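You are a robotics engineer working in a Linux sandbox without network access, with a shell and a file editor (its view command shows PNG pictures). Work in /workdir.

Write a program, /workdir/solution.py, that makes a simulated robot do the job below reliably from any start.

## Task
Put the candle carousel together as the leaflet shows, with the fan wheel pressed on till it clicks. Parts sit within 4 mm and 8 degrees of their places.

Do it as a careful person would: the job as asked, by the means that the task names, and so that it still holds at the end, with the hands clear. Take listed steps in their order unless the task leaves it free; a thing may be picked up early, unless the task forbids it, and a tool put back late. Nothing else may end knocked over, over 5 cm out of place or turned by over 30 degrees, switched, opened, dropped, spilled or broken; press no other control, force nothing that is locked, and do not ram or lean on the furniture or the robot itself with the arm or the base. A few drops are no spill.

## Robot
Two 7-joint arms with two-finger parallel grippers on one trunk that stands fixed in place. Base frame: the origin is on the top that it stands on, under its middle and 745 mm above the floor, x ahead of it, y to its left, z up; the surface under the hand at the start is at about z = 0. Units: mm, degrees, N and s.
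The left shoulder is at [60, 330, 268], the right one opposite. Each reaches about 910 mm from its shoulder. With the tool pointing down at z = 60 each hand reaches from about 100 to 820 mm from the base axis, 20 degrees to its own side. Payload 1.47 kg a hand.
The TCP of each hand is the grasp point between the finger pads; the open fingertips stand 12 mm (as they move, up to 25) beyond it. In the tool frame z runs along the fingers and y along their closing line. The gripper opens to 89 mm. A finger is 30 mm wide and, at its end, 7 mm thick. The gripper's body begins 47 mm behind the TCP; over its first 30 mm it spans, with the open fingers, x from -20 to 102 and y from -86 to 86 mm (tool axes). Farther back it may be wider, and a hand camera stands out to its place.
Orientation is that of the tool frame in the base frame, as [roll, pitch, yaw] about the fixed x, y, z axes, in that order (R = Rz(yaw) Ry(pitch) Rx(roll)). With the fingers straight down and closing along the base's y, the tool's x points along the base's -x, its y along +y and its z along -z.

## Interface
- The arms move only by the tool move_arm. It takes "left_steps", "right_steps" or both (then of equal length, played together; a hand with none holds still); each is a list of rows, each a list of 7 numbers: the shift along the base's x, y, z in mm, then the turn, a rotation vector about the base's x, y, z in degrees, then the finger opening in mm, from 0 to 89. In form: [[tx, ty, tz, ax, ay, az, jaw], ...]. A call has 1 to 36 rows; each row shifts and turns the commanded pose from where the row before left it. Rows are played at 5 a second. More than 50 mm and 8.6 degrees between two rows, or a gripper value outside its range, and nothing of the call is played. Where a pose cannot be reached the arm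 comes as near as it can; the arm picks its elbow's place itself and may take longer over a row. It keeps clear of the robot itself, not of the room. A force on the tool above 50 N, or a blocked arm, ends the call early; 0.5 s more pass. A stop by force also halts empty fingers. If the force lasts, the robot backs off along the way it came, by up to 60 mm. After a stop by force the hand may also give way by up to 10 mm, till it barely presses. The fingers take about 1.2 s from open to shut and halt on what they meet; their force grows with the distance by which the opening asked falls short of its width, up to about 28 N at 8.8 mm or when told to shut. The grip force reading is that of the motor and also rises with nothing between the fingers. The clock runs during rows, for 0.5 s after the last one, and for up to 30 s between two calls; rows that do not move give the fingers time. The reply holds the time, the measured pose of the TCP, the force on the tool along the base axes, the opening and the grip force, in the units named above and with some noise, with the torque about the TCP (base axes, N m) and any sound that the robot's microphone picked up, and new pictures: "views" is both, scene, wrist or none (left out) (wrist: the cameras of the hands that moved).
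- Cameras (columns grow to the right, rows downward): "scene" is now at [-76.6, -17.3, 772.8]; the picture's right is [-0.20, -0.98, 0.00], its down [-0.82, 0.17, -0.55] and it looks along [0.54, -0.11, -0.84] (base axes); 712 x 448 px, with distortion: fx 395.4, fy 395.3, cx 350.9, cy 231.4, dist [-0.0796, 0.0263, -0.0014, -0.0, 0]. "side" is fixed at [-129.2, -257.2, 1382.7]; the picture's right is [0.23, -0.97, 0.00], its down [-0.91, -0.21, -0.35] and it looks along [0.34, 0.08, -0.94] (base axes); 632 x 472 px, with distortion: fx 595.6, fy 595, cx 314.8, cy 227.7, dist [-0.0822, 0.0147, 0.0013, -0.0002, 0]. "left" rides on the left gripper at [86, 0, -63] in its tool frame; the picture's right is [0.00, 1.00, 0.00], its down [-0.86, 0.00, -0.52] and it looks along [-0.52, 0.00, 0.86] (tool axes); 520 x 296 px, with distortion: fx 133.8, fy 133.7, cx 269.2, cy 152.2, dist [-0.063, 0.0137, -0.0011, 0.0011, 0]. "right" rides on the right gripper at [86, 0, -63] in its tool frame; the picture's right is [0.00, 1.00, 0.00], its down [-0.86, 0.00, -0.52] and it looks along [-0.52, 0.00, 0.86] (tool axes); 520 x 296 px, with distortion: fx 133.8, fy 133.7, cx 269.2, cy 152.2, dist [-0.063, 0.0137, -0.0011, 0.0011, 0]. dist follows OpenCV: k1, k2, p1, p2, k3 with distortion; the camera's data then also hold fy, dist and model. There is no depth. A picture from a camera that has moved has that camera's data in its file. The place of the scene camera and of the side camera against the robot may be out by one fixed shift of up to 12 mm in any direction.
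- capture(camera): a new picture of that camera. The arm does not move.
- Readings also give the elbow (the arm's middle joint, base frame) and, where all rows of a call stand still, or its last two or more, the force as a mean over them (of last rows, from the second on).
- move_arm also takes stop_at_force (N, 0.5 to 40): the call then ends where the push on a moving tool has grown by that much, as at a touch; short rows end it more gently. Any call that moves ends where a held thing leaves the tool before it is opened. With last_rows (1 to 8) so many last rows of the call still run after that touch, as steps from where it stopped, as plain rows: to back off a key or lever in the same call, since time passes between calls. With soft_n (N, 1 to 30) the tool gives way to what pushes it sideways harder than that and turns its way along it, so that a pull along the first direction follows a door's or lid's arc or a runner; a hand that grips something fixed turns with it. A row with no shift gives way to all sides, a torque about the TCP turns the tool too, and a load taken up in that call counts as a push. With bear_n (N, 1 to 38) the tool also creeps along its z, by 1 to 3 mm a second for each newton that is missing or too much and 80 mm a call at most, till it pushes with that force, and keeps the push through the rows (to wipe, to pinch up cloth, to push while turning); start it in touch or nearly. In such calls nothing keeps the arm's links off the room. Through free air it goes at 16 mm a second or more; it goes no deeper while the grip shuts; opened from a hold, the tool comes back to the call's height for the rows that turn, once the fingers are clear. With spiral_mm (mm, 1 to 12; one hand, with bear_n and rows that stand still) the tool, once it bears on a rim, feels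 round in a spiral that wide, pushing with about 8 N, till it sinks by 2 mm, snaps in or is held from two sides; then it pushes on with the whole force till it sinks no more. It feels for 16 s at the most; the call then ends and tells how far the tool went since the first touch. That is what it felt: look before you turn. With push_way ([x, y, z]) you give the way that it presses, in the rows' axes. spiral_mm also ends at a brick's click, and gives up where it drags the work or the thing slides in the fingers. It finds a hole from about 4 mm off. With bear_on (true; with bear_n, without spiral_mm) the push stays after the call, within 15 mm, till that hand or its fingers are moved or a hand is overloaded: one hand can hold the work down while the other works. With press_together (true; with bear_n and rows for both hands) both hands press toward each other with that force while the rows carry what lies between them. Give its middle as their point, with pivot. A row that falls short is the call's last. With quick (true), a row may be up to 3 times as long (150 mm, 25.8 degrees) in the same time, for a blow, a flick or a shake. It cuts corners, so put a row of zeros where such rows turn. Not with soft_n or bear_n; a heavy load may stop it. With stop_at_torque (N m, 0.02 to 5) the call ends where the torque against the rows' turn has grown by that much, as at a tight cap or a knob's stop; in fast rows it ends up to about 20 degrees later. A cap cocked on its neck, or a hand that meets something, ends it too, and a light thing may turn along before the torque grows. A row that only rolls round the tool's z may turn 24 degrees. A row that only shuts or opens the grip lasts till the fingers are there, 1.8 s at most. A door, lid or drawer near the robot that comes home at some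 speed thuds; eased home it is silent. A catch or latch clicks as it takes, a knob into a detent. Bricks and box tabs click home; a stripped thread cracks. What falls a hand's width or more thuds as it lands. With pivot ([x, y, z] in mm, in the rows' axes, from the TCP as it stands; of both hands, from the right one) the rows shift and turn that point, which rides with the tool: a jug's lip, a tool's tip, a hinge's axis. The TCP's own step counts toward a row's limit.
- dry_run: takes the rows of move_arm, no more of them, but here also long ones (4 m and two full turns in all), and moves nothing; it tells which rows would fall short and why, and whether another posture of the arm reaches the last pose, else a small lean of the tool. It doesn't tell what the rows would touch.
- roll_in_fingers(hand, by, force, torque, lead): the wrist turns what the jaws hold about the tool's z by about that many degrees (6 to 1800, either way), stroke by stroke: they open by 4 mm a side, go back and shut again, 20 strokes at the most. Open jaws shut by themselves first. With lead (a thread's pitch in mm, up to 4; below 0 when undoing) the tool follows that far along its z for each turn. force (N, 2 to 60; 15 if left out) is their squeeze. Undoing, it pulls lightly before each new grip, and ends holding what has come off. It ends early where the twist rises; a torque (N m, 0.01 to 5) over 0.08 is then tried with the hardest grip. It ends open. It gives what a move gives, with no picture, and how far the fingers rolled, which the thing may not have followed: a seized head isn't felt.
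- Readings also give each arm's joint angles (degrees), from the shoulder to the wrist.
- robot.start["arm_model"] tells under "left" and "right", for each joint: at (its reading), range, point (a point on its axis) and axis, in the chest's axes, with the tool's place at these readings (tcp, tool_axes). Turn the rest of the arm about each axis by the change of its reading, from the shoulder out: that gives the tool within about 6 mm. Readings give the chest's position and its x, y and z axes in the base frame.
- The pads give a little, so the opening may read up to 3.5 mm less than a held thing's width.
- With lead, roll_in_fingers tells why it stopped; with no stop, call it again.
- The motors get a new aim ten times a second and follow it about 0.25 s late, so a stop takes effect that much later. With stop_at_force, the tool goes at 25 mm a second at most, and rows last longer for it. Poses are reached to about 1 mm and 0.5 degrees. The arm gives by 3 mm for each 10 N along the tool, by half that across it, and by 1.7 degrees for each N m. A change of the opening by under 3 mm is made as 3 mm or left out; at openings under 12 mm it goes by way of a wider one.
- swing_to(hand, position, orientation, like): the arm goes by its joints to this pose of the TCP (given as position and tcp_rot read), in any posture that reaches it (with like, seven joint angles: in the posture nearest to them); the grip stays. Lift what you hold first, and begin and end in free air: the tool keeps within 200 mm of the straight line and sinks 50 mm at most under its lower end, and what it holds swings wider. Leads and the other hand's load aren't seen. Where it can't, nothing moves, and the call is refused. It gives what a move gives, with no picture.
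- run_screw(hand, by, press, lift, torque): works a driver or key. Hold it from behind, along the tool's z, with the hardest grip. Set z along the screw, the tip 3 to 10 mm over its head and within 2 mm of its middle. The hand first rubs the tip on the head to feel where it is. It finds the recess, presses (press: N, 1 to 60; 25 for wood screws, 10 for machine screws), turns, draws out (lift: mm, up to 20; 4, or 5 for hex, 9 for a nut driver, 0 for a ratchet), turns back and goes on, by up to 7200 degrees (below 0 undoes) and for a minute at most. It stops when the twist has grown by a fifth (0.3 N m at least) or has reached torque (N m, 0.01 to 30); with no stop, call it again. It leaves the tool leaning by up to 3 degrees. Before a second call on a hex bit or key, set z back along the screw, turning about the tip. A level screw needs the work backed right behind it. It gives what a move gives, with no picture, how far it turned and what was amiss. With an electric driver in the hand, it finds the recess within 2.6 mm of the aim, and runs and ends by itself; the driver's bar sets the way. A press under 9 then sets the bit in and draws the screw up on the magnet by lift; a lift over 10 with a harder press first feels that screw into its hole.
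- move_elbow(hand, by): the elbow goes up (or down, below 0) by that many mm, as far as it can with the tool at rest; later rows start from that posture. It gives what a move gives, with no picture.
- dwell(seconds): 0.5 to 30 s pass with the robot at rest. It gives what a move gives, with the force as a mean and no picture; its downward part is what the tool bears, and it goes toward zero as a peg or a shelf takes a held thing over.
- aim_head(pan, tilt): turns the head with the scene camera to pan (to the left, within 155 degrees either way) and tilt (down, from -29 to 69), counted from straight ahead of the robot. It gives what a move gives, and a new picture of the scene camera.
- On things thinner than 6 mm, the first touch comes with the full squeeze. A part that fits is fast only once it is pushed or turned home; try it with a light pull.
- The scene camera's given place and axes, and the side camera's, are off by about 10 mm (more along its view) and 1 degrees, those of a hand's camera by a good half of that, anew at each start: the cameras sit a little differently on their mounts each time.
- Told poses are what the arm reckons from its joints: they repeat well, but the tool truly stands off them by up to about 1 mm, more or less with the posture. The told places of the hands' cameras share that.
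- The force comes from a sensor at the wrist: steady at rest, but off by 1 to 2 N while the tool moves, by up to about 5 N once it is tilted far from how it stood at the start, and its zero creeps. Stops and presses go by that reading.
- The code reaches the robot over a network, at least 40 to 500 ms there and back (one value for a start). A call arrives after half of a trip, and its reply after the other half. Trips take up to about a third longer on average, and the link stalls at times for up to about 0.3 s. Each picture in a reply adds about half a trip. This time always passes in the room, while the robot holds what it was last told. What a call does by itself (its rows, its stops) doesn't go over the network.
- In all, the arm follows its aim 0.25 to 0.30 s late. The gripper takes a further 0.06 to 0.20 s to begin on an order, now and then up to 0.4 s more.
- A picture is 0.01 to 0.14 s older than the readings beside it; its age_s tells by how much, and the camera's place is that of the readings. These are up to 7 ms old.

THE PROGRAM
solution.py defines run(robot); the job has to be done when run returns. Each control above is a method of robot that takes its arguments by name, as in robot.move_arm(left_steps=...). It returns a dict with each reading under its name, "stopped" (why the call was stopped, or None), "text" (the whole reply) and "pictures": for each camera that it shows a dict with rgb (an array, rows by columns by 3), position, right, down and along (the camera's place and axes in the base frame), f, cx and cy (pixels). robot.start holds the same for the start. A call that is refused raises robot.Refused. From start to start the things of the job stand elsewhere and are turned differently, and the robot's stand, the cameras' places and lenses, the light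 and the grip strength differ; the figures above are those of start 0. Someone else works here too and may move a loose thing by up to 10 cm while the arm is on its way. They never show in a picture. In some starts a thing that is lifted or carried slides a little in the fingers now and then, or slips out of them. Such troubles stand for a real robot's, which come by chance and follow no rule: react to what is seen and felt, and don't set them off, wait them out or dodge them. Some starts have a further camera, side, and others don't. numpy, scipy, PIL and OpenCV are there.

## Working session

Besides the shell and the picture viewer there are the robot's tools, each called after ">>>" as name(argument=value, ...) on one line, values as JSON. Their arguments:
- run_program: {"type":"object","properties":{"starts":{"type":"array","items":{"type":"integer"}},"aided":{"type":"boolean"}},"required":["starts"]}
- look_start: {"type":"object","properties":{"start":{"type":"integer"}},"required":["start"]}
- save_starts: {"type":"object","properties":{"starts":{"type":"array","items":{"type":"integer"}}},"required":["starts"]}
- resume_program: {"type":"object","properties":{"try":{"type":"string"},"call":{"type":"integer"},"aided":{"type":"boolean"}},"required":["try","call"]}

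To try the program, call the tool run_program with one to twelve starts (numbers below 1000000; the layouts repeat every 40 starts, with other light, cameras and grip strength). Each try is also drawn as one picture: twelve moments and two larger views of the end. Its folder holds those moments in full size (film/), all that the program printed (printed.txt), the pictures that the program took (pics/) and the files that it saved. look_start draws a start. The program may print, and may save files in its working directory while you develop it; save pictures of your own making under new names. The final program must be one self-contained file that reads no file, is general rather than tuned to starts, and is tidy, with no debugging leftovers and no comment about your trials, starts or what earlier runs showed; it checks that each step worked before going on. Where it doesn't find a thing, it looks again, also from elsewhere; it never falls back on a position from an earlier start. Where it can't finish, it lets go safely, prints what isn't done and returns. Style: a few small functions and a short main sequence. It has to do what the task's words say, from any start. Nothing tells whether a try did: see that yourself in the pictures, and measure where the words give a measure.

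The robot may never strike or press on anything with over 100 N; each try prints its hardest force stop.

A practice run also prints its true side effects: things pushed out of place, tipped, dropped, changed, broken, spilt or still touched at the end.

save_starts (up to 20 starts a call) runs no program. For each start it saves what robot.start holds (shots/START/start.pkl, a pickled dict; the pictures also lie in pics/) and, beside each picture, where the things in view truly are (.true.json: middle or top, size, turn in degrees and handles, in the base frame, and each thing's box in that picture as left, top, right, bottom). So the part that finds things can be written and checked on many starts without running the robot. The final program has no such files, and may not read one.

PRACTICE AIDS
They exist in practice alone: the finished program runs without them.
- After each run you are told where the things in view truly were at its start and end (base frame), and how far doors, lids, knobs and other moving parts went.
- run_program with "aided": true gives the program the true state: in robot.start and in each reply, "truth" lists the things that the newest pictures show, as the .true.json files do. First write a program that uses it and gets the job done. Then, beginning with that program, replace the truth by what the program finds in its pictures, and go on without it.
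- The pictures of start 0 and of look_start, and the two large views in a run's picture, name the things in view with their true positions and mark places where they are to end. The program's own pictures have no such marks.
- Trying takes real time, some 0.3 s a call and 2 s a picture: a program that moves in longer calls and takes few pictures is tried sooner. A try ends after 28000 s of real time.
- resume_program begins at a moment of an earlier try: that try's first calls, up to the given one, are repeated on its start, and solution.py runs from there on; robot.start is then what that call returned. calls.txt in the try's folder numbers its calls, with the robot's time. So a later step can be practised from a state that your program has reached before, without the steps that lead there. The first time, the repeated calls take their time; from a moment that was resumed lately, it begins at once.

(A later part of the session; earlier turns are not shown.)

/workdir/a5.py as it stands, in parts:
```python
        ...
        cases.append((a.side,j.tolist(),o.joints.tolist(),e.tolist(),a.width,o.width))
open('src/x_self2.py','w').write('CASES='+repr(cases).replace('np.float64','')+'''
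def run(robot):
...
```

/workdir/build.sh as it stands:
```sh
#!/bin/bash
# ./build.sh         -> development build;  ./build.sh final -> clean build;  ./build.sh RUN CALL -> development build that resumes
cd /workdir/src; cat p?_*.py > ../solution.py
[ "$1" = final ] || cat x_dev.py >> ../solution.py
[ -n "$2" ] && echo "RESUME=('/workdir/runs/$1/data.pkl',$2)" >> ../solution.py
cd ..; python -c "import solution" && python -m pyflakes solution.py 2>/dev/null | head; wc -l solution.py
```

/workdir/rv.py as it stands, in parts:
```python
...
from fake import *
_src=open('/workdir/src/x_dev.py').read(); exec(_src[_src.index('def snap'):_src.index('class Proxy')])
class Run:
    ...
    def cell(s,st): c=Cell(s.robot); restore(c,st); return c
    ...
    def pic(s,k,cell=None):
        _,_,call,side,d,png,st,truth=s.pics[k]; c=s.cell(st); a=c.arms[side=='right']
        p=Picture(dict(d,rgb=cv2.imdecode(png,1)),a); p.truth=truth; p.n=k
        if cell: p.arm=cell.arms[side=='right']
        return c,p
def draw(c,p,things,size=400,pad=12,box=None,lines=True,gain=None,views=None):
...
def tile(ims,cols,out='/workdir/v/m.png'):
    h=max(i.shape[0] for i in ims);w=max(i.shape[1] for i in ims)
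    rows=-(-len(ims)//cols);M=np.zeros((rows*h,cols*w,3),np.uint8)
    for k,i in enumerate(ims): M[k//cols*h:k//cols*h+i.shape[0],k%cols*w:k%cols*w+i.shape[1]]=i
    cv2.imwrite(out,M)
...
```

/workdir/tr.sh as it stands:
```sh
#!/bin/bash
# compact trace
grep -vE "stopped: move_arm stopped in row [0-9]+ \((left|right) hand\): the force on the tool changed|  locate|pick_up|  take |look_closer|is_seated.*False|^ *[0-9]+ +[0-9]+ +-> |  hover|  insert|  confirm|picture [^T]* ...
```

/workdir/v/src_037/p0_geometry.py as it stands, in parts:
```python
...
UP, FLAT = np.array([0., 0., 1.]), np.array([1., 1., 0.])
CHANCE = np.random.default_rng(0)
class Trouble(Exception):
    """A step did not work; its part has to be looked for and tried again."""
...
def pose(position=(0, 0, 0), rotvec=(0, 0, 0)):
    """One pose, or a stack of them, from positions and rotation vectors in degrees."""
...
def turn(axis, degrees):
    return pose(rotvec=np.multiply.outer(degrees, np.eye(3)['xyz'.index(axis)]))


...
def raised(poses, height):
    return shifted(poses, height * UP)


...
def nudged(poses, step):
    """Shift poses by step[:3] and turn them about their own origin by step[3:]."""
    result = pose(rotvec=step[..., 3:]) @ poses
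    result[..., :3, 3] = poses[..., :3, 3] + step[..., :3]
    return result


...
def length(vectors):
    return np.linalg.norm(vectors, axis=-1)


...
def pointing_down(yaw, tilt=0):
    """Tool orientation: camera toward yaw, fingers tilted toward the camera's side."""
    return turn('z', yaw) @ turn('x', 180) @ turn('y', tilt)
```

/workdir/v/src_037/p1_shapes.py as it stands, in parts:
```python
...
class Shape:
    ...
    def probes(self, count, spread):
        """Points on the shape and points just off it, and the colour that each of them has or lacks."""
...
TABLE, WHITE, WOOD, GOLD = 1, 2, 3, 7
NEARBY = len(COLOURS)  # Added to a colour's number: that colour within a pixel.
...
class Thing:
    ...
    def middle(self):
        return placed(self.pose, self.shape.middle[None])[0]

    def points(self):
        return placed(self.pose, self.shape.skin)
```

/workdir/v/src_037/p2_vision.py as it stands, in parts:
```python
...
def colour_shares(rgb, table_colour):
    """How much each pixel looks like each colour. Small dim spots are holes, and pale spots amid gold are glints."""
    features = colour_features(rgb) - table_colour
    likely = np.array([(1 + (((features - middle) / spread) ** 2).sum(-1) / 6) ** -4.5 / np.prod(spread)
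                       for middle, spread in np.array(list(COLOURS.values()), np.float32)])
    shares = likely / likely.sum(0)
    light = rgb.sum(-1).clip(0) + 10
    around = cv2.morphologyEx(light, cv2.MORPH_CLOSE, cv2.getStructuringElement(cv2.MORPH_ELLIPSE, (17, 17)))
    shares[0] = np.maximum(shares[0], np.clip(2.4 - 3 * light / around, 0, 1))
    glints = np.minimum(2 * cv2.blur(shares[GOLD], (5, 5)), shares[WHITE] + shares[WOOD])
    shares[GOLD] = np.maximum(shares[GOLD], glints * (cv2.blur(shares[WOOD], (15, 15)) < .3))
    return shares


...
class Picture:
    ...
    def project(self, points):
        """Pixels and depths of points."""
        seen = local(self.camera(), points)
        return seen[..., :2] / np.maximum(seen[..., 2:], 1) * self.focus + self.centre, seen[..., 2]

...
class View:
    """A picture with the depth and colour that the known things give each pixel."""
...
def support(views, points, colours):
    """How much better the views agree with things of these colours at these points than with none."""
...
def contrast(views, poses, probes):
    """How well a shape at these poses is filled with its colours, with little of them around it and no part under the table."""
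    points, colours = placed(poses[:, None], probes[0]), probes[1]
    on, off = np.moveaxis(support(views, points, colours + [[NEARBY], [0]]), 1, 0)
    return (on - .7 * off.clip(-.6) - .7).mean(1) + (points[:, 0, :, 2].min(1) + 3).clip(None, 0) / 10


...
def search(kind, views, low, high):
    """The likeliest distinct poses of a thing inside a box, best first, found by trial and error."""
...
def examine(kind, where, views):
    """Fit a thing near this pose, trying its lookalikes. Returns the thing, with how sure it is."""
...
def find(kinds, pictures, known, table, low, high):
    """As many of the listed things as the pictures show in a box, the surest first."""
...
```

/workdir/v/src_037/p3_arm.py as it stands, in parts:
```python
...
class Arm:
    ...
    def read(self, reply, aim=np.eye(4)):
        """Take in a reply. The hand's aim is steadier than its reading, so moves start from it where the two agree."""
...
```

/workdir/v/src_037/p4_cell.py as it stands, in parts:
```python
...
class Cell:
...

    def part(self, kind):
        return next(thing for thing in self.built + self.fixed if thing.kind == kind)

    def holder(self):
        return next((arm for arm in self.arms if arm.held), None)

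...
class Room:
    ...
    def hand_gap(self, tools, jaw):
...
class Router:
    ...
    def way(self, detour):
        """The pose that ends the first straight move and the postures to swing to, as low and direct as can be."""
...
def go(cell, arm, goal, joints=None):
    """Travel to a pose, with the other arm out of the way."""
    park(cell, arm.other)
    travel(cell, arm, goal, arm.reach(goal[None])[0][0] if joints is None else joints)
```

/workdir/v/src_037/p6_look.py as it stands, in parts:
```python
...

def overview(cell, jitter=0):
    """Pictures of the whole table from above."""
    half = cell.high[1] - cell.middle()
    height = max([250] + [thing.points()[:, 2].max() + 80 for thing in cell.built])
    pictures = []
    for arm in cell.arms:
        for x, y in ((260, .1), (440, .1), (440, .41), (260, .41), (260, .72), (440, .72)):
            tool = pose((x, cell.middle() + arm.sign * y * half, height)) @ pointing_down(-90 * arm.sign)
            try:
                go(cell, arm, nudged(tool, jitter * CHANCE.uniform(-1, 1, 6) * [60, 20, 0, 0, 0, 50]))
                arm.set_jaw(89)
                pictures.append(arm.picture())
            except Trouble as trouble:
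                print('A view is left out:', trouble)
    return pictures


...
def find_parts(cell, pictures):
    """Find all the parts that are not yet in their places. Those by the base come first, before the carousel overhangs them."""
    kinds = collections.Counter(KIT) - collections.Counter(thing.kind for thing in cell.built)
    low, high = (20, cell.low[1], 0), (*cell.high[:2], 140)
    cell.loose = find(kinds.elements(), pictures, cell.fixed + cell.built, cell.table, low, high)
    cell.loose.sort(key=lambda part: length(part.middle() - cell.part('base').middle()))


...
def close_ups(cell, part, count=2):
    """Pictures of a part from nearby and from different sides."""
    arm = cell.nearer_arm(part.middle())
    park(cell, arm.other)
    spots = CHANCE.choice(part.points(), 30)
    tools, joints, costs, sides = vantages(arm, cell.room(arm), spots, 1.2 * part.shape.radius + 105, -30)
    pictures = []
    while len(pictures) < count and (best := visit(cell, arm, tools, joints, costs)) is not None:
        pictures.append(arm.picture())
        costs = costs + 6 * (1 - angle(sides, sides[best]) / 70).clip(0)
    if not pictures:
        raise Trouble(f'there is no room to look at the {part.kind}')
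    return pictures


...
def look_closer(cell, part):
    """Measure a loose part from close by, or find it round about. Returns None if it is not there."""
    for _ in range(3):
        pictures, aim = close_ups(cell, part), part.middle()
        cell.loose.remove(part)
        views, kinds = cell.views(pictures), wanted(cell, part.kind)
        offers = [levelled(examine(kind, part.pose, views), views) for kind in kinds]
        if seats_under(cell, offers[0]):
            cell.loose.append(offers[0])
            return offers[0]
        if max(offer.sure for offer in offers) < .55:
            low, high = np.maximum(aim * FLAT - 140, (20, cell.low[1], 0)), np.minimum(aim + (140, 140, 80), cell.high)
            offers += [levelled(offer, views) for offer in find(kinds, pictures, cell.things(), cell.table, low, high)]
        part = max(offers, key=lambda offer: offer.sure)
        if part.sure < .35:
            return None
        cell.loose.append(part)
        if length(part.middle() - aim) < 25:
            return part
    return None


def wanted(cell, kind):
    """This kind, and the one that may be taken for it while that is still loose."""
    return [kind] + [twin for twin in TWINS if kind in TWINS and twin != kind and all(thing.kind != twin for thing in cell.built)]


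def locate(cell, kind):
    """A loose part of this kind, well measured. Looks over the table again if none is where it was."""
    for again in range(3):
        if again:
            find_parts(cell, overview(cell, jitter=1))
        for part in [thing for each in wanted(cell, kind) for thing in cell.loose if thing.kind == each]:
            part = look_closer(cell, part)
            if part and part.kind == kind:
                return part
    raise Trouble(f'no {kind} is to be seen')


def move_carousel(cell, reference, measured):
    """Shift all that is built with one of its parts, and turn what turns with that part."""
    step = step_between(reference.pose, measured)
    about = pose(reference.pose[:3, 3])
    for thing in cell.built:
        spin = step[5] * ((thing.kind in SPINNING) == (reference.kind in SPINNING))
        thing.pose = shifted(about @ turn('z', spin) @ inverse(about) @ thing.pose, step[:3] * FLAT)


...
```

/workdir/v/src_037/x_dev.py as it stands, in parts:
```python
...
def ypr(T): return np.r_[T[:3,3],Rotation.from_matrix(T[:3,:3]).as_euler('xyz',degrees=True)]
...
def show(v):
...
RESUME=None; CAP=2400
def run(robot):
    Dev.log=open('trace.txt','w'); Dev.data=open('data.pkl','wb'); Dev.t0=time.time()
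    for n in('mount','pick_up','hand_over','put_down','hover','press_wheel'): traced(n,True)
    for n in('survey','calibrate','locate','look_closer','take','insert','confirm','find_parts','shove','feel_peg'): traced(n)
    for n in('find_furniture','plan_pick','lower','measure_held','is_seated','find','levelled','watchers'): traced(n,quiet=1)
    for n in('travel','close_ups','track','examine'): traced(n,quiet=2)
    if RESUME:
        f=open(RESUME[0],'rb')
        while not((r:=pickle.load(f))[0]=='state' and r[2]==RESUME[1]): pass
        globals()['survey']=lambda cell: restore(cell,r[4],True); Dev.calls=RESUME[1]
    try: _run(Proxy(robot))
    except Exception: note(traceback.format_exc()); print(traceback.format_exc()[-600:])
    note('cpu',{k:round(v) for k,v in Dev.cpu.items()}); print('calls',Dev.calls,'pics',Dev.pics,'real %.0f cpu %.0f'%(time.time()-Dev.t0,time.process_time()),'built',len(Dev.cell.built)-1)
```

View /workdir/v/m.png

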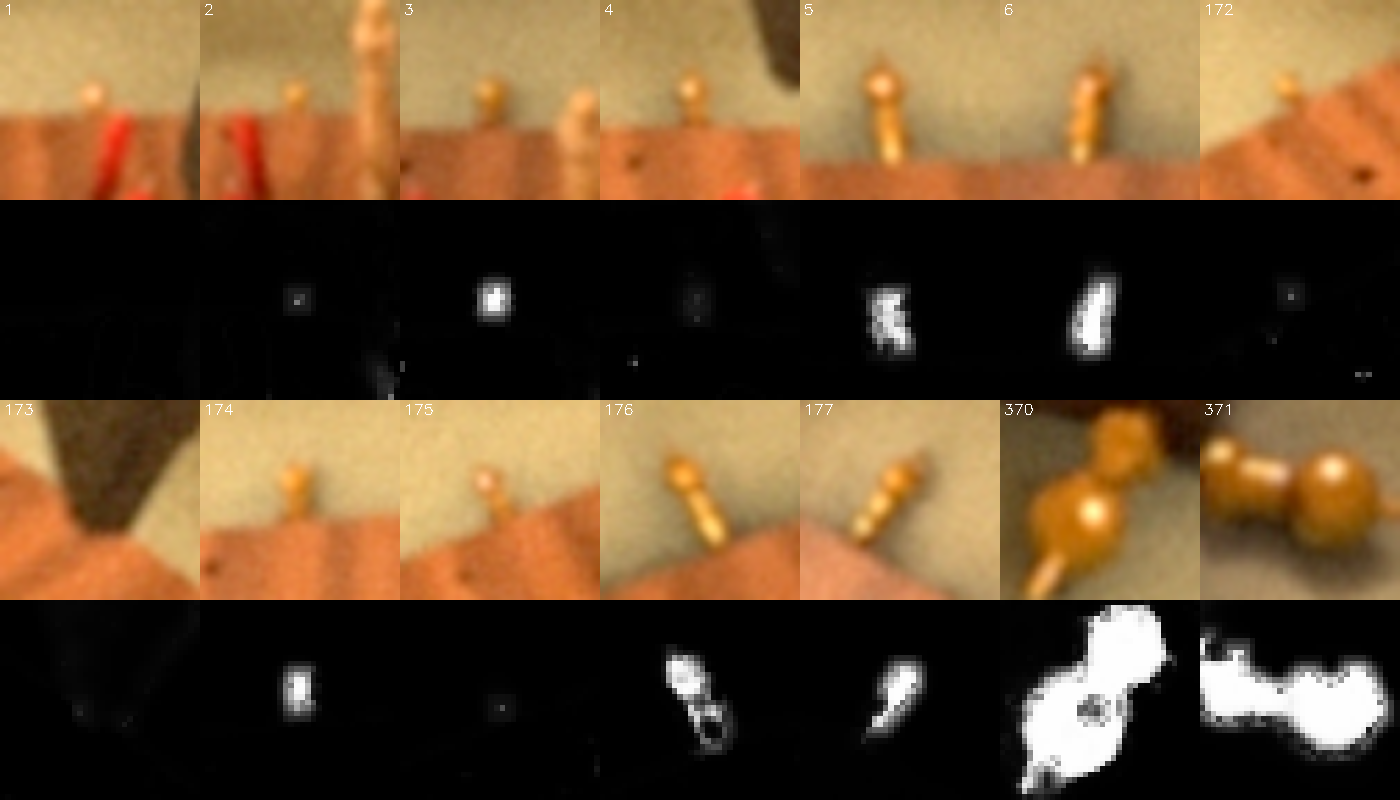

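```bash
cd /workdir; export OMP_NUM_THREADS=1; cat > a36.py <<'EOF'
from rv import *
r=Run('037_start214')
fin=Thing('finial',pose((379.6,305.2,7))@turn('z',2.6)@turn('y',54.8)@turn('x',-86))
for k0 in(172,184,196,208):
    c,_=r.pic(k0+11); P=[r.pic(k,c)[1] for k in range(k0,k0+12)]
    views=[View(p,c.fixed+c.built,c.table) for p in P]
    t=examine('finial',fin.pose,views); pr=t.shape.probes(300,8)
    print('true',ypr(t.pose),'%.2f'%t.sure,'contrast at true %.2f'%contrast(views,fin.pose[None],pr)[0], 'support',support(views,fin.middle()[None],GOLD+NEARBY))
    for rep in range(2):
        S=search('finial',views,(20,c.low[1],0),(*c.high[:2],140))[:4]
        print('   ',[(Thing('finial',s).middle().round().astype(int).tolist(),round(contrast(views,s[None],pr)[0],2),round(examine('finial',s,views).sure,2)) for s in S])
EOF
python a36.py 2>&1 | sed 's/np.float64//g; s/np.float32//g'
```

```text
true [385.  306.7   0.8 -70.   48.   22.8] 0.01 contrast at true -0.31 support [0.6]
    [([423, -94, 47], (-0.17), (0.08)), ([406, -63, 43], (-0.17), (0.14)), ([335, 31, 33], (-0.33), (0.06)), ([439, -76, 119], (-0.34), (0.01))]
    [([421, -90, 56], (-0.16), (0.13)), ([407, -101, 36], (-0.39), (-0.17)), ([409, -62, 48], (-0.14), (0.07)), ([336, 19, 37], (-0.09), (0.07))]
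true [382.3 304.7   8.  -88.5  55.7   3. ] -0.00 contrast at true -0.47 support [0.8]
    [([397, -87, 55], (-0.16), (0.09)), ([333, 30, 35], (-0.14), (0.14)), ([382, 320, 9], (-0.48), (0.05)), ([377, -77, 97], (-0.5), (-0.11))]
    [([398, -86, 48], (-0.07), (0.13)), ([381, -74, 119], (-0.31), (-0.06)), ([331, 28, 28], (-0.15), (0.05)), ([383, 325, 20], (-0.34), (-0.27))]
true [381.5 354.1  11.1  93.4  53.    3.6] 0.00 contrast at true -0.26 support [0.9]
    [([431, -34, 25], (-0.37), (-0.18)), ([409, -89, 20], (-0.27), (-0.07)), ([438, -38, 46], (-0.31), (-0.22)), ([403, -87, 52], (-0.27), (-0.15))]
    [([437, -36, 42], (-0.42), (-0.18)), ([406, -94, 32], (-0.27), (-0.06)), ([453, -64, 139], (-0.59), (-0.05)), ([323, 32, 21], (-0.54), (-0.02))]
true [385.9 304.1   1.1 -77.6  54.1  17.1] -0.15 contrast at true -0.44 support [0.4]
    [([328, 28, 32], (-0.42), (0.13)), ([403, -99, 24], (-0.44), (-0.02)), ([358, -19, 68], (-0.43), (-0.27)), ([347, 14, 54], (-0.23), (-0.06))]
    [([322, 30, 25], (-0.39), (0.32)), ([411, -94, 31], (-0.23), (0.11)), ([344, 20, 43], (-0.19), (-0.15)), ([432, -86, 28], (-0.44), (-0.16))]
```

```bash
cd /workdir; python - <<'EOF'
import glob,re,collections
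for f in sorted(sum((glob.glob(f'runs/{r}_start*/trace.txt') for r in('029','030','031','035','036','037')),[])):
    kind='survey'; C=collections.Counter(); s=None
    for l in open(f):
        m=re.search(r'^\s*\d+\s+\d+\s+locate (\w+)',l)
        if m: kind=m[1]
        if re.search(r'^\s*\d+\s+\d+\s+find_parts',l): C[kind]+=1
        if s is None and re.search(r' find ',l): s=re.findall(r'(finial|bell|fir|snowman)\[[^]]*\] s(\S+)',l.split('->')[1])
    del C['survey']; d=dict(s)
    print(f[5:-10].replace('start',''),d.get('finial'),d.get('bell'),dict(C) or '',end=' | ')
EOF
```

```text
029_10 0.96 0.75  | 029_14 0.62 0.66  | 029_15 0.72 0.62  | 029_17 0.43 0.68 {'vane': 1} | 029_18 0.64 0.52  | 029_19 0.78 0.66  | 029_20 0.94 0.75  | 029_21 0.95 0.64  | 029_22 0.85 0.71  | 029_5 0.92 0.66  | 030_63 0.72 0.69  | 030_64 0.92 0.65  | 030_65 0.49 0.61  | 030_66 0.77 0.68  | 030_67 0.92 0.71  | 030_68 0.83 0.69  | 030_69 0.56 0.61  | 030_70 0.87 0.70  | 030_71 0.26 0.62 {'finial': 1} | 030_72 0.40 0.70 {'turntable': 1} | 031_73 0.81 0.57 {'bell': 1} | 031_74 0.72 0.80  | 031_75 0.56 0.65  | 031_76 0.77 0.60  | 031_77 0.84 0.64  | 031_78 0.66 0.68  | 031_79 0.87 0.75  | 031_80 0.78 0.67  | 031_81 0.80 0.76  | 031_82 0.71 0.73  | 031_83 0.75 0.53  | 035_113 0.87 0.70  | 035_123 0.84 0.66  | 035_84 0.59 0.66  | 035_86 0.84 0.73  | 035_87 0.75 0.64  | 035_88 0.81 0.71  | 035_89 0.73 0.68  | 035_91 0.83 0.55  | 035_92 0.72 0.69  | 035_93 0.81 0.70 {'vane': 2} | 036_200 0.73 0.70  | 036_201 0.73 0.67  | 036_202 0.56 0.62  | 036_203 0.84 0.65 {'snowman': 1} | 036_204 0.79 0.72  | 036_205 0.83 0.65  | 036_206 0.75 0.62  | 036_207 0.79 0.67  | 036_208 0.88 0.67  | 036_209 0.78 0.70  | 037_210 0.87 0.76  | 037_211 0.95 0.73  | 037_212 0.79 0.72  | 037_213 0.86 0.69  | 037_214 None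 0.59 {'snowman': 1, 'finial': 16} | 037_215 0.80 0.69 {'vane': 1} | 037_216 0.78 0.70  | 037_217 0.34 0.69  | 037_218 0.67 0.68  | 037_219 0.54 0.65  | 037_240 0.64 0.67  | 
```

```bash
cd /workdir; python - <<'EOF'
def sub(f,a,b):
    p='src/'+f; s=open(p).read(); assert s.count(a)==1,(f,a,s.count(a)); open(p,'w').write(s.replace(a,b))
sub('p6_look.py','''def overview(cell, jitter=0):
    """Pictures of the whole table from above."""
    half = cell.high[1] - cell.middle()
    height = max([250] + [thing.points()[:, 2].max() + 80 for thing in cell.built])
    pictures = []
    for arm in cell.arms:
        for x, y in ((260, .1), (440, .1), (440, .41), (260, .41), (260, .72), (440, .72)):
            tool = pose((x, cell.middle() + arm.sign * y * half, height)) @ pointing_down(-90 * arm.sign)
            try:
                go(cell, arm, nudged(tool, jitter * CHANCE.uniform(-1, 1, 6) * [60, 20, 0, 0, 0, 50]))
''','''def overview(cell, jitter=0, height=250):
    """Pictures of the whole table from this height, or from higher up where something is in the way."""
    half, pictures = cell.high[1] - cell.middle(), []
    for arm in cell.arms:
        room = cell.room(arm)
        for x, y in ((260, .1), (440, .1), (440, .41), (260, .41), (260, .72), (440, .72)):
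            tool = pose((x, cell.middle() + arm.sign * y * half, height)) @ pointing_down(-90 * arm.sign)
            tool = nudged(tool, jitter * CHANCE.uniform(-1, 1, 6) * [60, 20, 0, 0, 0, 50])
            tools = raised(tool + np.zeros((6, 1, 1)), np.arange(0, 180, 30)[:, None])
            try:
                go(cell, arm, tools[room.hand_gap(tools, 89).argmax()])
''')
sub('p6_look.py','''    """A loose part of this kind, well measured. Looks over the table again if none is where it was."""
    for again in range(3):
        if again:
            find_parts(cell, overview(cell, jitter=1))
''','''    """A loose part of this kind, well measured. If none is where it was, looks over the table again, and then from lower down."""
    for height in (None, 250, 170):
        if height:
            find_parts(cell, overview(cell, 1, height))
''')
EOF
./build.sh 037_start214 773
```

```text
1876 solution.py
```

```bash
cd /workdir; sed -i 's/for height in (None, 250, 170):/for height in (None, 250, 180):/' src/p6_look.py; ./build.sh 037_start214 773; sed -n 770,776p runs/037_start214/calls.txt | cut -c1-100
```

```text
1876 solution.py
770 1522.3 s move_arm
771 1524.0 s move_arm
772 1525.0 s move_arm
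773 1526.2 s move_arm
774 1529.7 s swing_to
775 1532.9 s swing_to
776 1535.2 s move_arm
```

>>> resume_program(try="037_start214", call=773)

```text
start 214: the program ran to its end; ended at 1558 s after 24 calls; force stops 0; side effects: none; picture: runs/038_start214/film.png
truly, at the start (base frame, mm): carousel base middle [329.0, -59.0, 9.0], turned -179.0 degrees; red turntable middle [470.0, 130.0, 87.0], turned -90.0 degrees; wooden fir middle [148.0, 111.0, 11.0], turned 70.0 degrees; wooden snowman middle [493.0, 328.0, 28.0], turned 104.0 degrees; wooden bell middle [233.0, 164.0, 10.0], turned -93.0 degrees; turned post middle [500.0, 225.0, 71.0], turned -90.0 degrees; red candle middle [368.0, 105.0, 41.0], turned -90.0 degrees; turned post middle [470.0, 280.0, 71.0], turned -90.0 degrees; red candle middle [368.0, 165.0, 41.0], turned -90.0 degrees; turned post middle [435.0, 225.0, 71.0], turned -90.0 degrees; red candle middle [368.0, 225.0, 41.0], turned -90.0 degrees; green crown piece middle [347.0, -253.0, 31.0], turned -30.0 degrees; fan vane middle [333.0, -492.0, 9.0], turned 178.0 degrees; fan vane middle [211.0, -420.0, 9.0], turned 81.0 degrees; fan vane middle [388.0, -402.0, 29.0], turned 90.0 degrees; fan vane middle [432.0, -402.0, 29.0], turned 90.0 degrees
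truly, at the end (base frame, mm): carousel base middle [329.0, -59.0, 9.0], turned -179.0 degrees; red turntable middle [329.0, -59.0, 84.0], turned -61.0 degrees; wooden fir middle [356.0, -75.0, 56.0], turned -103.0 degrees; wooden snowman middle [330.0, -29.0, 53.0], turned 95.0 degrees; wooden bell middle [302.0, -74.0, 49.0], turned 135.0 degrees; turned post middle [384.0, -26.0, 68.0], turned -58.0 degrees; red candle middle [402.0, -99.0, 41.0], turned -73.0 degrees; turned post middle [273.0, -29.0, 68.0], turned 112.0 degrees; red candle middle [328.0, 24.0, 41.0], turned -60.0 degrees; turned post middle [330.0, -123.0, 68.0], turned 179.0 degrees; red candle middle [257.0, -102.0, 41.0], turned 140.0 degrees; green crown piece middle [341.0, -52.0, 123.0], turned -59.0 degrees; fan vane middle [397.0, -60.0, 181.0], turned -1.0 degrees; fan vane middle [362.0, 0.0, 181.0], turned 61.0 degrees; fan vane middle [295.0, -118.0, 181.0], turned -120.0 degrees; fan vane middle [261.0, -59.0, 181.0], turned 180.0 degrees
Trouble: the left hand did not get to its place
Trouble: the left hand did not get to its place
Trouble: the left hand did not get to its place
Not done: wheel, vane, finial
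calls 797 pics 3 real 30 cpu 2 built 18
```

```bash
cd /workdir; head -20 runs/038_start214/trace.txt | cut -c1-170; python - <<'EOF'
p='src/x_dev.py'; s=open(p).read()
s=s.replace("Dev.calls=RESUME[1]\n","Dev.calls=RESUME[1]\n        if any(a['clicks'] for a in r[4]['arms']): globals()['press_wheel']=lambda cell: None\n")
open(p,'w').write(s)
EOF
./build.sh 037_start214 773
```

```text
 773    0 press_wheel 
 777    4   picture 1 L [ 328.3  -58.8  242.  -179.8   -0.1  -90. ] 
 777    4   carousel by wheel [ 0.6 -0.3  1. ]
 778    6   SHORT L [ 0.7 -0.9  4.9 -0.3 -0.4  0. ] [ 48.2   1.4   7.3 117.6  -0.4  60.6 -34.3]
 779    8   SHORT L [ 1.4 -1.6  4.9  0.1  0.1  0. ] [ 48.1   2.    7.3 116.8  -0.3  61.3 -34.5]
 779    8   !! press_wheel the left hand did not get to its place
 779    8 press_wheel 
 780   11   SHORT L [-2.1  3.  -9.6  0.2  0.2  0. ] [ 47.6  -0.6   7.7 109.7   0.2  71.4 -34.8]
 784   13   picture 2 L [ 329.5  -59.3  241.7 -179.8    0.1  -90. ] 
 784   13   carousel by wheel [ 0.1  0.2 -0. ]
 785   14   SHORT L [ 1.1 -0.8  4.8  0.  -0.4 -0. ] [ 53.3   1.5   2.1 117.4  -0.4  60.8 -34.4]
 786   16   SHORT L [ 1.2 -1.1  4.7 -0.1 -0.3  0. ] [ 53.3   1.6   2.1 117.4  -0.3  60.8 -34.5]
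 786   16   !! press_wheel the left hand did not get to its place
 786   16 press_wheel 
 787   19   SHORT L [-2.2  2.3 -9.4 -0.   0.6 -0. ] [ 52.6  -1.1   2.6 110.3   0.3  70.9 -34.8]
 791   22   picture 3 L [329.  -59.5 242.4 180.    0.  -90. ] 
 791   22   carousel by wheel [ 0.  -0.2  0. ]
 792   23   SHORT L [ 1.1 -0.8  4.8 -0.1 -0.2  0. ] [ 51.6   1.6   3.8 117.3  -0.3  60.9 -34.5]
 793   25   SHORT L [ 1.  -1.2  4.8 -0.2 -0.5  0.1] [ 51.6   1.5   3.9 117.5  -0.4  60.6 -34.2]
 793   25   !! press_wheel the left hand did not get to its place
1877 solution.py
```

>>> resume_program(try="037_start214", call=773)

```text
start 214: the program ran to its end; ended at 2042 s after 265 calls; force stops 0; side effects: none; picture: runs/039_start214/film.png
truly, at the start (base frame, mm): carousel base middle [329.0, -59.0, 9.0], turned -179.0 degrees; red turntable middle [470.0, 130.0, 87.0], turned -90.0 degrees; wooden fir middle [148.0, 111.0, 11.0], turned 70.0 degrees; wooden snowman middle [493.0, 328.0, 28.0], turned 104.0 degrees; wooden bell middle [233.0, 164.0, 10.0], turned -93.0 degrees; turned post middle [500.0, 225.0, 71.0], turned -90.0 degrees; red candle middle [368.0, 105.0, 41.0], turned -90.0 degrees; turned post middle [470.0, 280.0, 71.0], turned -90.0 degrees; red candle middle [368.0, 165.0, 41.0], turned -90.0 degrees; turned post middle [435.0, 225.0, 71.0], turned -90.0 degrees; red candle middle [368.0, 225.0, 41.0], turned -90.0 degrees; green crown piece middle [347.0, -253.0, 31.0], turned -30.0 degrees; fan vane middle [333.0, -492.0, 9.0], turned 178.0 degrees; fan vane middle [211.0, -420.0, 9.0], turned 81.0 degrees; fan vane middle [388.0, -402.0, 29.0], turned 90.0 degrees; fan vane middle [432.0, -402.0, 29.0], turned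 90.0 degrees
truly, at the end (base frame, mm): carousel base middle [329.0, -59.0, 9.0], turned -179.0 degrees; red turntable middle [329.0, -59.0, 84.0], turned -61.0 degrees; wooden fir middle [356.0, -75.0, 56.0], turned -103.0 degrees; wooden snowman middle [330.0, -28.0, 53.0], turned 95.0 degrees; wooden bell middle [302.0, -74.0, 49.0], turned 135.0 degrees; turned post middle [384.0, -26.0, 68.0], turned -58.0 degrees; red candle middle [402.0, -99.0, 41.0], turned -73.0 degrees; turned post middle [273.0, -29.0, 68.0], turned 112.0 degrees; red candle middle [328.0, 24.0, 41.0], turned -60.0 degrees; turned post middle [330.0, -123.0, 68.0], turned 179.0 degrees; red candle middle [257.0, -102.0, 41.0], turned 140.0 degrees; green crown piece middle [341.0, -52.0, 123.0], turned -59.0 degrees; fan vane middle [397.0, -60.0, 181.0], turned -1.0 degrees; fan vane middle [362.0, 0.0, 181.0], turned 60.0 degrees; fan vane middle [295.0, -118.0, 181.0], turned -120.0 degrees; fan vane middle [261.0, -59.0, 181.0], turned 180.0 degrees
Trouble: no finial is to be seen
Trouble: no finial is to be seen
Trouble: the other hand cannot take the finial
The carousel is complete.
calls 1038 pics 86 real 299 cpu 65 built 19
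```

```bash
cd /workdir; export OMP_NUM_THREADS=1; grep -E "find |look_closer|picture" runs/039_start214/trace.txt | sed -E 's/ +/ /g; s/find .*->/find ->/' | awk '/picture/{printf "%s:%s ",$4,$(NF-3); next}{print}' | cut -c1-200 | head -30; sed -e "s/037_start214/039_start214/; s/for k0 in(172,184,196,208)/for k0 in map(int,sys.argv[1:])/" a36.py > a37.py; python a37.py 1 13 2>&1 | sed 's/np.float64//g; s/np.float32//g'
```

```text
1:250.4 2:249.8 3:-180. 4:250.3 5:250.3 6:249.9 7:249.7 8:249.9 9:250.3 10:249.8 11:250.3 12:250.1  804 33 find -> 
13:240.2 14:240. 15:179.9 16:180.6 17:180.6 18:179.9 19:269.9 20:240.2 21:179.6 22:180.8 23:180.5 24:180.2  839 67 find -> 
25:250. 26:-179.9 27:179.9 28:249.7 29:250.1 30:249.7 31:249.9 32:249.9 33:249.9 34:250.3 35:249.9 36:250.  869 98 find -> 
37:270. 38:240.5 39:180. 40:180.3 41:180. 42:180. 43:240.4 44:240.4 45:180.3 46:180.4 47:180.2 48:180.  900 129 find -> 
49:249.9 50:250.6 51:249.6 52:250. 53:249.9 54:250.3 55:250.3 56:250.4 57:249.6 58:250.3 59:250.5 60:-180.  929 156 find -> 
61:239.8 62:240.1 63:180.1 64:180.2 65:180.6 66:180.4 67:240. 68:-179.9 69:179.5 70:210.5 71:179.9 72:180.4  961 190 find -> finial[379.6 305.8 8.7 -91.6 80. -2.7] s0.34
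 961 190 look_closer finial[379.6 305.8 8.7 -91.6 80. -2.7] s0.34
73:180. 74:179.9 75:71.7  985 233 look_closer finial[473.2 397.7 6. -39.7 -77.7 65.5] s0.65
76:93.3 77:84.7 78:69.9 79:272.9 80:234.9 81:246.2 82:362.6 83:272.4 84:362.6 1028 293 look_closer finial[329.4 -58.9 168.8 -0.1 0.1 44.6] s0.70
85:276.3 86:275.8 1038 299 cpu {'travel': 4, 'examine': 3, 'find': 23, 'find_parts': 23, 'locate': 33, 'mount': 64, 'close_ups': 1, 'levelled': 0, 'look_closer': 1, 'is_seated': 0, 'plan_pick': 23, 't
true [380.3 303.9   6.3 -86.6  54.    0.5] -0.09 contrast at true -0.57 support [0.5]
    [([414, -89, 38], (-0.13), (0.1)), ([336, 15, 37], (-0.31), (0.07)), ([427, -69, 11], (-0.48), (-0.03)), ([330, -122, 128], (-0.61), (-0.2))]
    [([412, -88, 39], (-0.13), (0.02)), ([335, 18, 34], (-0.16), (0.09)), ([443, -78, 85], (-0.62), (-0.14)), ([395, -59, 76], (-0.41), (-0.04))]
true [382.5 305.1   5.4 -81.8  50.   11.5] 0.28 contrast at true -0.02 support [0.9]
    [([267, -96, 51], (-0.15), (0.31)), ([382, 331, 9], (-0.01), (0.25)), ([400, -76, 55], (-0.11), (-0.06)), ([400, -56, 132], (-0.32), (-0.03))]
    [([380, 330, 8], (0.03), (0.26)), ([269, -97, 58], (-0.13), (0.32)), ([402, -78, 39], (-0.21), (-0.11)), ([268, -90, 86], (-0.23), (0.37))]
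```

```bash
cd /workdir; python - <<'EOF'
def sub(f,a,b):
    p='src/'+f; s=open(p).read(); assert s.count(a)==1,(f,a,s.count(a)); open(p,'w').write(s.replace(a,b))
s=open('src/p6_look.py').read(); a=s[s.index('def locate('):s.index('def move_carousel')]
sub('p6_look.py',a,'''def candidates(cell, kind):
    """What may be a part of this kind: the known parts, then those and the faint traces that new looks over the table show."""
    for height in (None, 250, 180):
        traces = []
        if height:
            pictures = overview(cell, 1, height)
            find_parts(cell, pictures)
            traces = search(kind, cell.views(pictures), *cell.over_table(140))
            traces = traces[length((traces - cell.part('base').pose)[:, :2, 3]) > 130][:3]
        yield from [thing for each in wanted(cell, kind) for thing in cell.loose if thing.kind == each]
        for where in traces:
            cell.loose.append(Thing(kind, where))
            yield cell.loose[-1]


def locate(cell, kind):
    """A loose part of this kind, well measured."""
    for candidate in candidates(cell, kind):
        part = look_closer(cell, candidate)
        if part and part.kind == kind:
            return part
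    raise Trouble(f'no {kind} is to be seen')


''')
sub('p6_look.py','''    low, high = (20, cell.low[1], 0), (*cell.high[:2], 140)
    cell.loose = find(kinds.elements(), pictures, cell.fixed + cell.built, cell.table, low, high)
''','''    cell.loose = find(kinds.elements(), pictures, cell.fixed + cell.built, cell.table, *cell.over_table(140))
''')
sub('p6_look.py','''    if not pictures:
        raise Trouble(f'there is no room to look at the {part.kind}')
    return pictures
''','''    return pictures
''')
sub('p6_look.py','''    """Pictures of a part from nearby and from different sides."""''','''    """Pictures of a part from nearby and from different sides, as far as there is room."""''')
sub('p6_look.py','''Returns None if it is not there."""
    for _ in range(3):
        pictures, aim = close_ups(cell, part), part.middle()
''','''Returns None if it is not to be seen."""
    for _ in range(3):
        pictures, aim = close_ups(cell, part), part.middle()
        if not pictures:
            break
''')
sub('p6_look.py','''            low, high = np.maximum(aim * FLAT - 140, (20, cell.low[1], 0)), np.minimum(aim + (140, 140, 80), cell.high)
''','''            low, high = np.clip([aim * FLAT - 140, aim + 140], *cell.over_table(aim[2] + 80))
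''')
sub('p4_cell.py','''    def part(self, kind):''','''    def over_table(self, height):
        """Two corners of the box in which parts may lie."""
        return (20, self.low[1], 0), (*self.high[:2], height)

    def part(self, kind):''')
EOF
./build.sh 037_start214 773; awk 'length>130{print FILENAME":"FNR": "length}' src/p?_*.py
```

```text
1892 solution.py
```

>>> resume_program(try="037_start214", call=773)

```text
start 214: the program ran to its end; ended at 1798 s after 134 calls; force stops 0; side effects: none; picture: runs/040_start214/film.png
truly, at the start (base frame, mm): carousel base middle [329.0, -59.0, 9.0], turned -179.0 degrees; red turntable middle [470.0, 130.0, 87.0], turned -90.0 degrees; wooden fir middle [148.0, 111.0, 11.0], turned 70.0 degrees; wooden snowman middle [493.0, 328.0, 28.0], turned 104.0 degrees; wooden bell middle [233.0, 164.0, 10.0], turned -93.0 degrees; turned post middle [500.0, 225.0, 71.0], turned -90.0 degrees; red candle middle [368.0, 105.0, 41.0], turned -90.0 degrees; turned post middle [470.0, 280.0, 71.0], turned -90.0 degrees; red candle middle [368.0, 165.0, 41.0], turned -90.0 degrees; turned post middle [435.0, 225.0, 71.0], turned -90.0 degrees; red candle middle [368.0, 225.0, 41.0], turned -90.0 degrees; green crown piece middle [347.0, -253.0, 31.0], turned -30.0 degrees; fan vane middle [333.0, -492.0, 9.0], turned 178.0 degrees; fan vane middle [211.0, -420.0, 9.0], turned 81.0 degrees; fan vane middle [388.0, -402.0, 29.0], turned 90.0 degrees; fan vane middle [432.0, -402.0, 29.0], turned 90.0 degrees
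truly, at the end (base frame, mm): carousel base middle [329.0, -59.0, 9.0], turned -179.0 degrees; red turntable middle [329.0, -59.0, 84.0], turned -61.0 degrees; wooden fir middle [356.0, -75.0, 56.0], turned -103.0 degrees; wooden snowman middle [330.0, -28.0, 53.0], turned 95.0 degrees; wooden bell middle [302.0, -74.0, 49.0], turned 135.0 degrees; turned post middle [384.0, -26.0, 68.0], turned -58.0 degrees; red candle middle [402.0, -99.0, 41.0], turned -73.0 degrees; turned post middle [273.0, -29.0, 68.0], turned 112.0 degrees; red candle middle [328.0, 24.0, 41.0], turned -60.0 degrees; turned post middle [330.0, -123.0, 68.0], turned 179.0 degrees; red candle middle [257.0, -102.0, 41.0], turned 140.0 degrees; green crown piece middle [341.0, -52.0, 123.0], turned -59.0 degrees; fan vane middle [397.0, -60.0, 181.0], turned -1.0 degrees; fan vane middle [362.0, 0.0, 181.0], turned 60.0 degrees; fan vane middle [295.0, -118.0, 181.0], turned -120.0 degrees; fan vane middle [261.0, -59.0, 181.0], turned 180.0 degrees
Trouble: the other hand cannot take the finial
The carousel is complete.
calls 907 pics 36 real 170 cpu 39 built 19
```

```bash
cd /workdir; export OMP_NUM_THREADS=1; grep -E "find |look_closer|plan_pick|hover|put_down|is_seated" runs/040_start214/trace.txt | sed -E 's/ +/ /g; s/find .*->/find ->/' | cut -c1-150; ./tr.sh 037_start213 | sed -n '/^ 599 /,/^ 709 /p' | grep -vE "^ *[0-9]+ [0-9]+ lower" | head -40; grep -E "^ *(59[0-9]|6[0-9][0-9]|70[0-9]) .*picture" runs/037_start213/trace.txt | cut -c1-120
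```

```text
 804 33 find -> 
 833 66 find -> 
 833 67 look_closer finial[380.9 349.1 4.1 -85.7 -8.1 178.9] s1.00
 842 76 find -> finial[378.5 305. 7.4 -87.6 -40.3 -4.2] s0.68
 842 76 is_seated finial[378.5 305. 7.4 -87.6 -40.3 -4.2] s0.68 -> False
 842 89 plan_pick finial[378.5 305. 7.4 -87.6 -40.3 -4.2] s0.68 finial -> cost 2.3 w17 tip[-6.7 -0. 32. ] z[-1. -0. -0.] lean 2 L
 851 101 hover L finial
 851 103 put_down L
 857 111 look_closer finial[375.6 375.3 6.7 -47.9 -78.3 -78.9] s0.68
 866 117 is_seated finial[374.1 376.5 5.7 -63.4 -80.6 -62.4] s0.64 -> False
 866 123 plan_pick finial[374.1 376.5 5.7 -63.4 -80.6 -62.4] s0.64 finial -> cost 6.9 w16 tip[ 3.6 -0. 0.2] z[ 1. -0. -0.2] lean 6 L
 875 130 hover L finial
 891 151 hover R finial
 904 167 is_seated finial[327.4 -61.5 169.3 -0.8 5.4 46.5] s0.40 -> True
 907 170 cpu {'travel': 1, 'examine': 1, 'find': 7, 'find_parts': 6, 'close_ups': 1, 'levelled': 0, 'look_closer': 1, 'locate': 12, 'is_seated': 0, 'p
 599 760 carousel by wheel [0.5 0.3 0. ]
 599 760 fit register [-0.3 0.4 0. 0. 0. 0. ] 0.71
 599 760 fit register [-0.1 0.9 0. 0. 0. 0. ] 0.64
 599 760 hold R w10.0 [0.4 0.3 1.3 0. 0.4 0. ] 
 599 760 measure_held R -> 
 599 760 feel_peg R [358.3 -122.5 168. 0. 0. -32.5]
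 604 765 hold R w10.0 [-0. 0. 2.2 0. 0. 0. ] 
 608 770 carousel by wheel [-0.2 0.2 0.2]
 608 770 fit register [-0.2 0.5 0. 0. 0. 0. ] 0.72
 608 770 fit register [-0.1 0.8 0. 0. 0. 0. ] 0.63
 608 770 hold R w10.0 [-1. 0.2 0.2 0. 0.9 0. ] 
 608 770 measure_held R -> 
 632 795 carousel by wheel [-0. 0.2 0. ]
 632 795 fit register [-0.1 0.2 0. 0. 0. 0. ] 0.74
 632 795 fit register [0.1 0.7 0. 0. 0. 0. ] 0.65
 632 795 hold R w10.0 [0.5 0.2 0.6 0. 0.3 0. ] 
 632 795 measure_held R -> 
 709 884 carousel by wheel [-0.2 0.4 0.6]
 598  758     picture 134 R [ 375.9 -135.1  233.9  179.9   -0.2  147.3] 
 599  759     picture 135 L [470.9 -28.1 354.5 179.6  45.   57.6] 
 607  767     picture 136 R [ 377.2 -135.5  237.  -180.    -0.6  147.4] 
 608  769     picture 137 L [470.9 -28.2 354.5 179.6  45.   57.6] 
 631  794     picture 138 R [ 376.6 -134.8  237.5  179.7   -1.2  147.4] 
 632  794     picture 139 L [470.9 -28.2 354.5 179.6  45.   57.6] 
 708  882     picture 140 R [ 377.2 -134.2  236.9 -179.5   -1.9  147.9] 
 709  883     picture 141 L [470.9 -28.2 354.5 179.6  45.   57.5] 
```

```bash
cd /workdir; export OMP_NUM_THREADS=1; cat > a38.py <<'EOF'
from rv import *
r=Run('037_start213'); ims=[]
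for k in (134,136,138,140,135,137,139,141):
    c,p=r.pic(k); held=c.holder().held; spot=held.pose[:3,3]-10*UP; px=p.project(spot[None])[0][0]
    ims.append(draw(c,p,[held,c.part('wheel')],size=340,pad=0,box=[px-30,px+30]))
tile(ims,4)
seat=np.array([358.3,-122.5]); 
for x in r.calls:
    if 600<=x[1]<=709 and x[3].get('stop_at_force') or x[3].get('bear_n') and 600<=x[1]<=709:
        p=np.array(x[4][1][1]); print(x[1],'bear' if x[3].get('bear_n') else '',((p[:2]-seat)@turn('z',-32.5)[:2,:2]).round(1),round(p[2],1),end=' | ')
EOF
python a38.py
```

```text
601  [29.1 -0.2] 218.3 | 604  [22.8 -0.9] 219.4 | 610  [22.1 -0.1] 219.1 | 613  [23.8 -0.9] 218.6 | 616  [20.5  0.7] 219.5 | 619  [23.1 -1.6] 219.5 | 622  [21.2  0.9] 219.1 | 625  [22.8  0.9] 219.6 | 628  [21.3 -1.2] 219.5 | 634  [22.6 -0.2] 218.8 | 637  [24.9  0.4] 215.5 | 638 bear [24.9  0.6] 215.2 | 641  [21.9  0.6] 219.1 | 644  [23.1 -1.5] 219.4 | 647  [21.5  2. ] 219.1 | 650  [24.1  2.3] 219.4 | 653  [21.5 -1.7] 219.4 | 656  [26.6  0.2] 214.7 | 657 bear [26.7  0.1] 214.0 | 661  [19.1  0.8] 219.2 | 664  [20.5  1. ] 219.0 | 667  [24.5 -0.4] 215.2 | 668 bear [25.5 -0. ] 214.9 | 671  [26.6  1.9] 214.8 | 672 bear [26.4  2.3] 214.3 | 675  [20.7 -0.8] 219.2 | 678  [22.3  2.8] 219.7 | 681  [22.5 -2.4] 219.2 | 684  [27.6 -2.1] 219.5 | 687  [18.4  2. ] 219.5 | 690  [26.7  2.1] 219.5 | 693  [18.  -1.3] 219.7 | 696  [28.4  0.1] 219.3 | 699  [17.3  0.1] 219.5 | 702  [20.4 -2.6] 219.4 | 705  [25.  -3.1] 219.4 | 
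```

View /workdir/v/m.png

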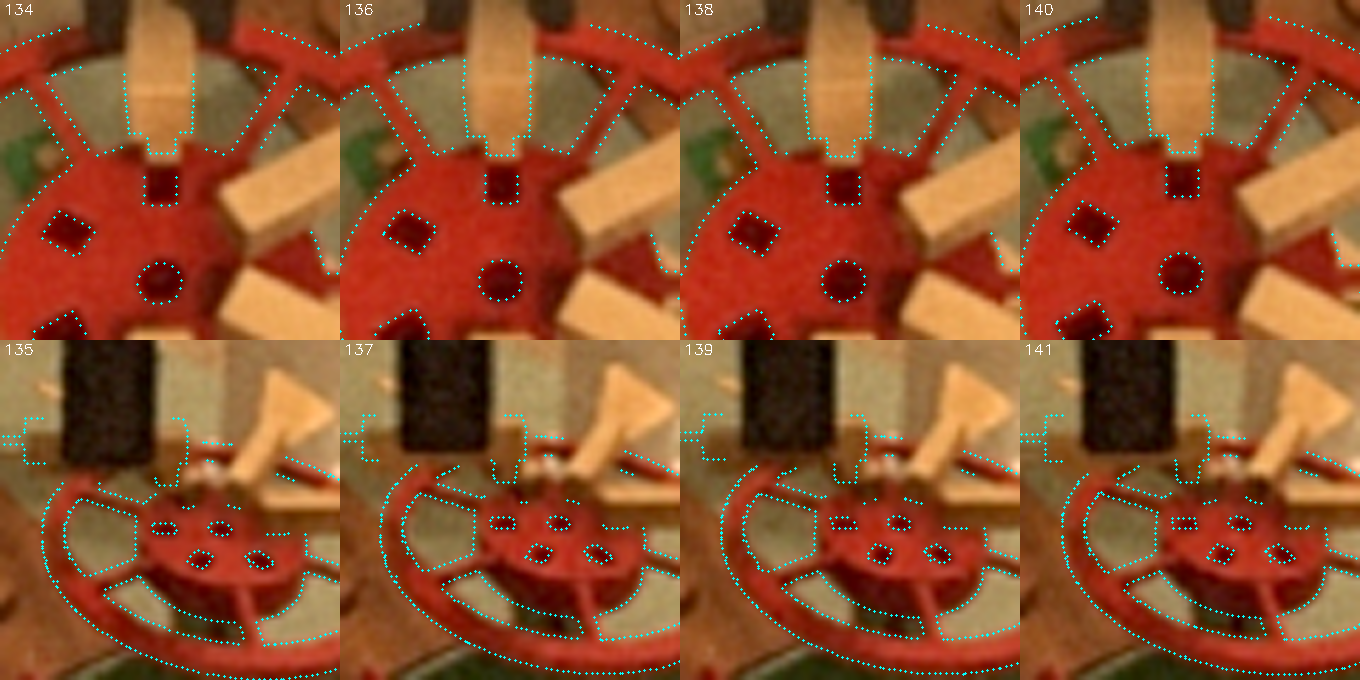

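```bash
cd /workdir; ./build.sh
```

```text
1891 solution.py
```

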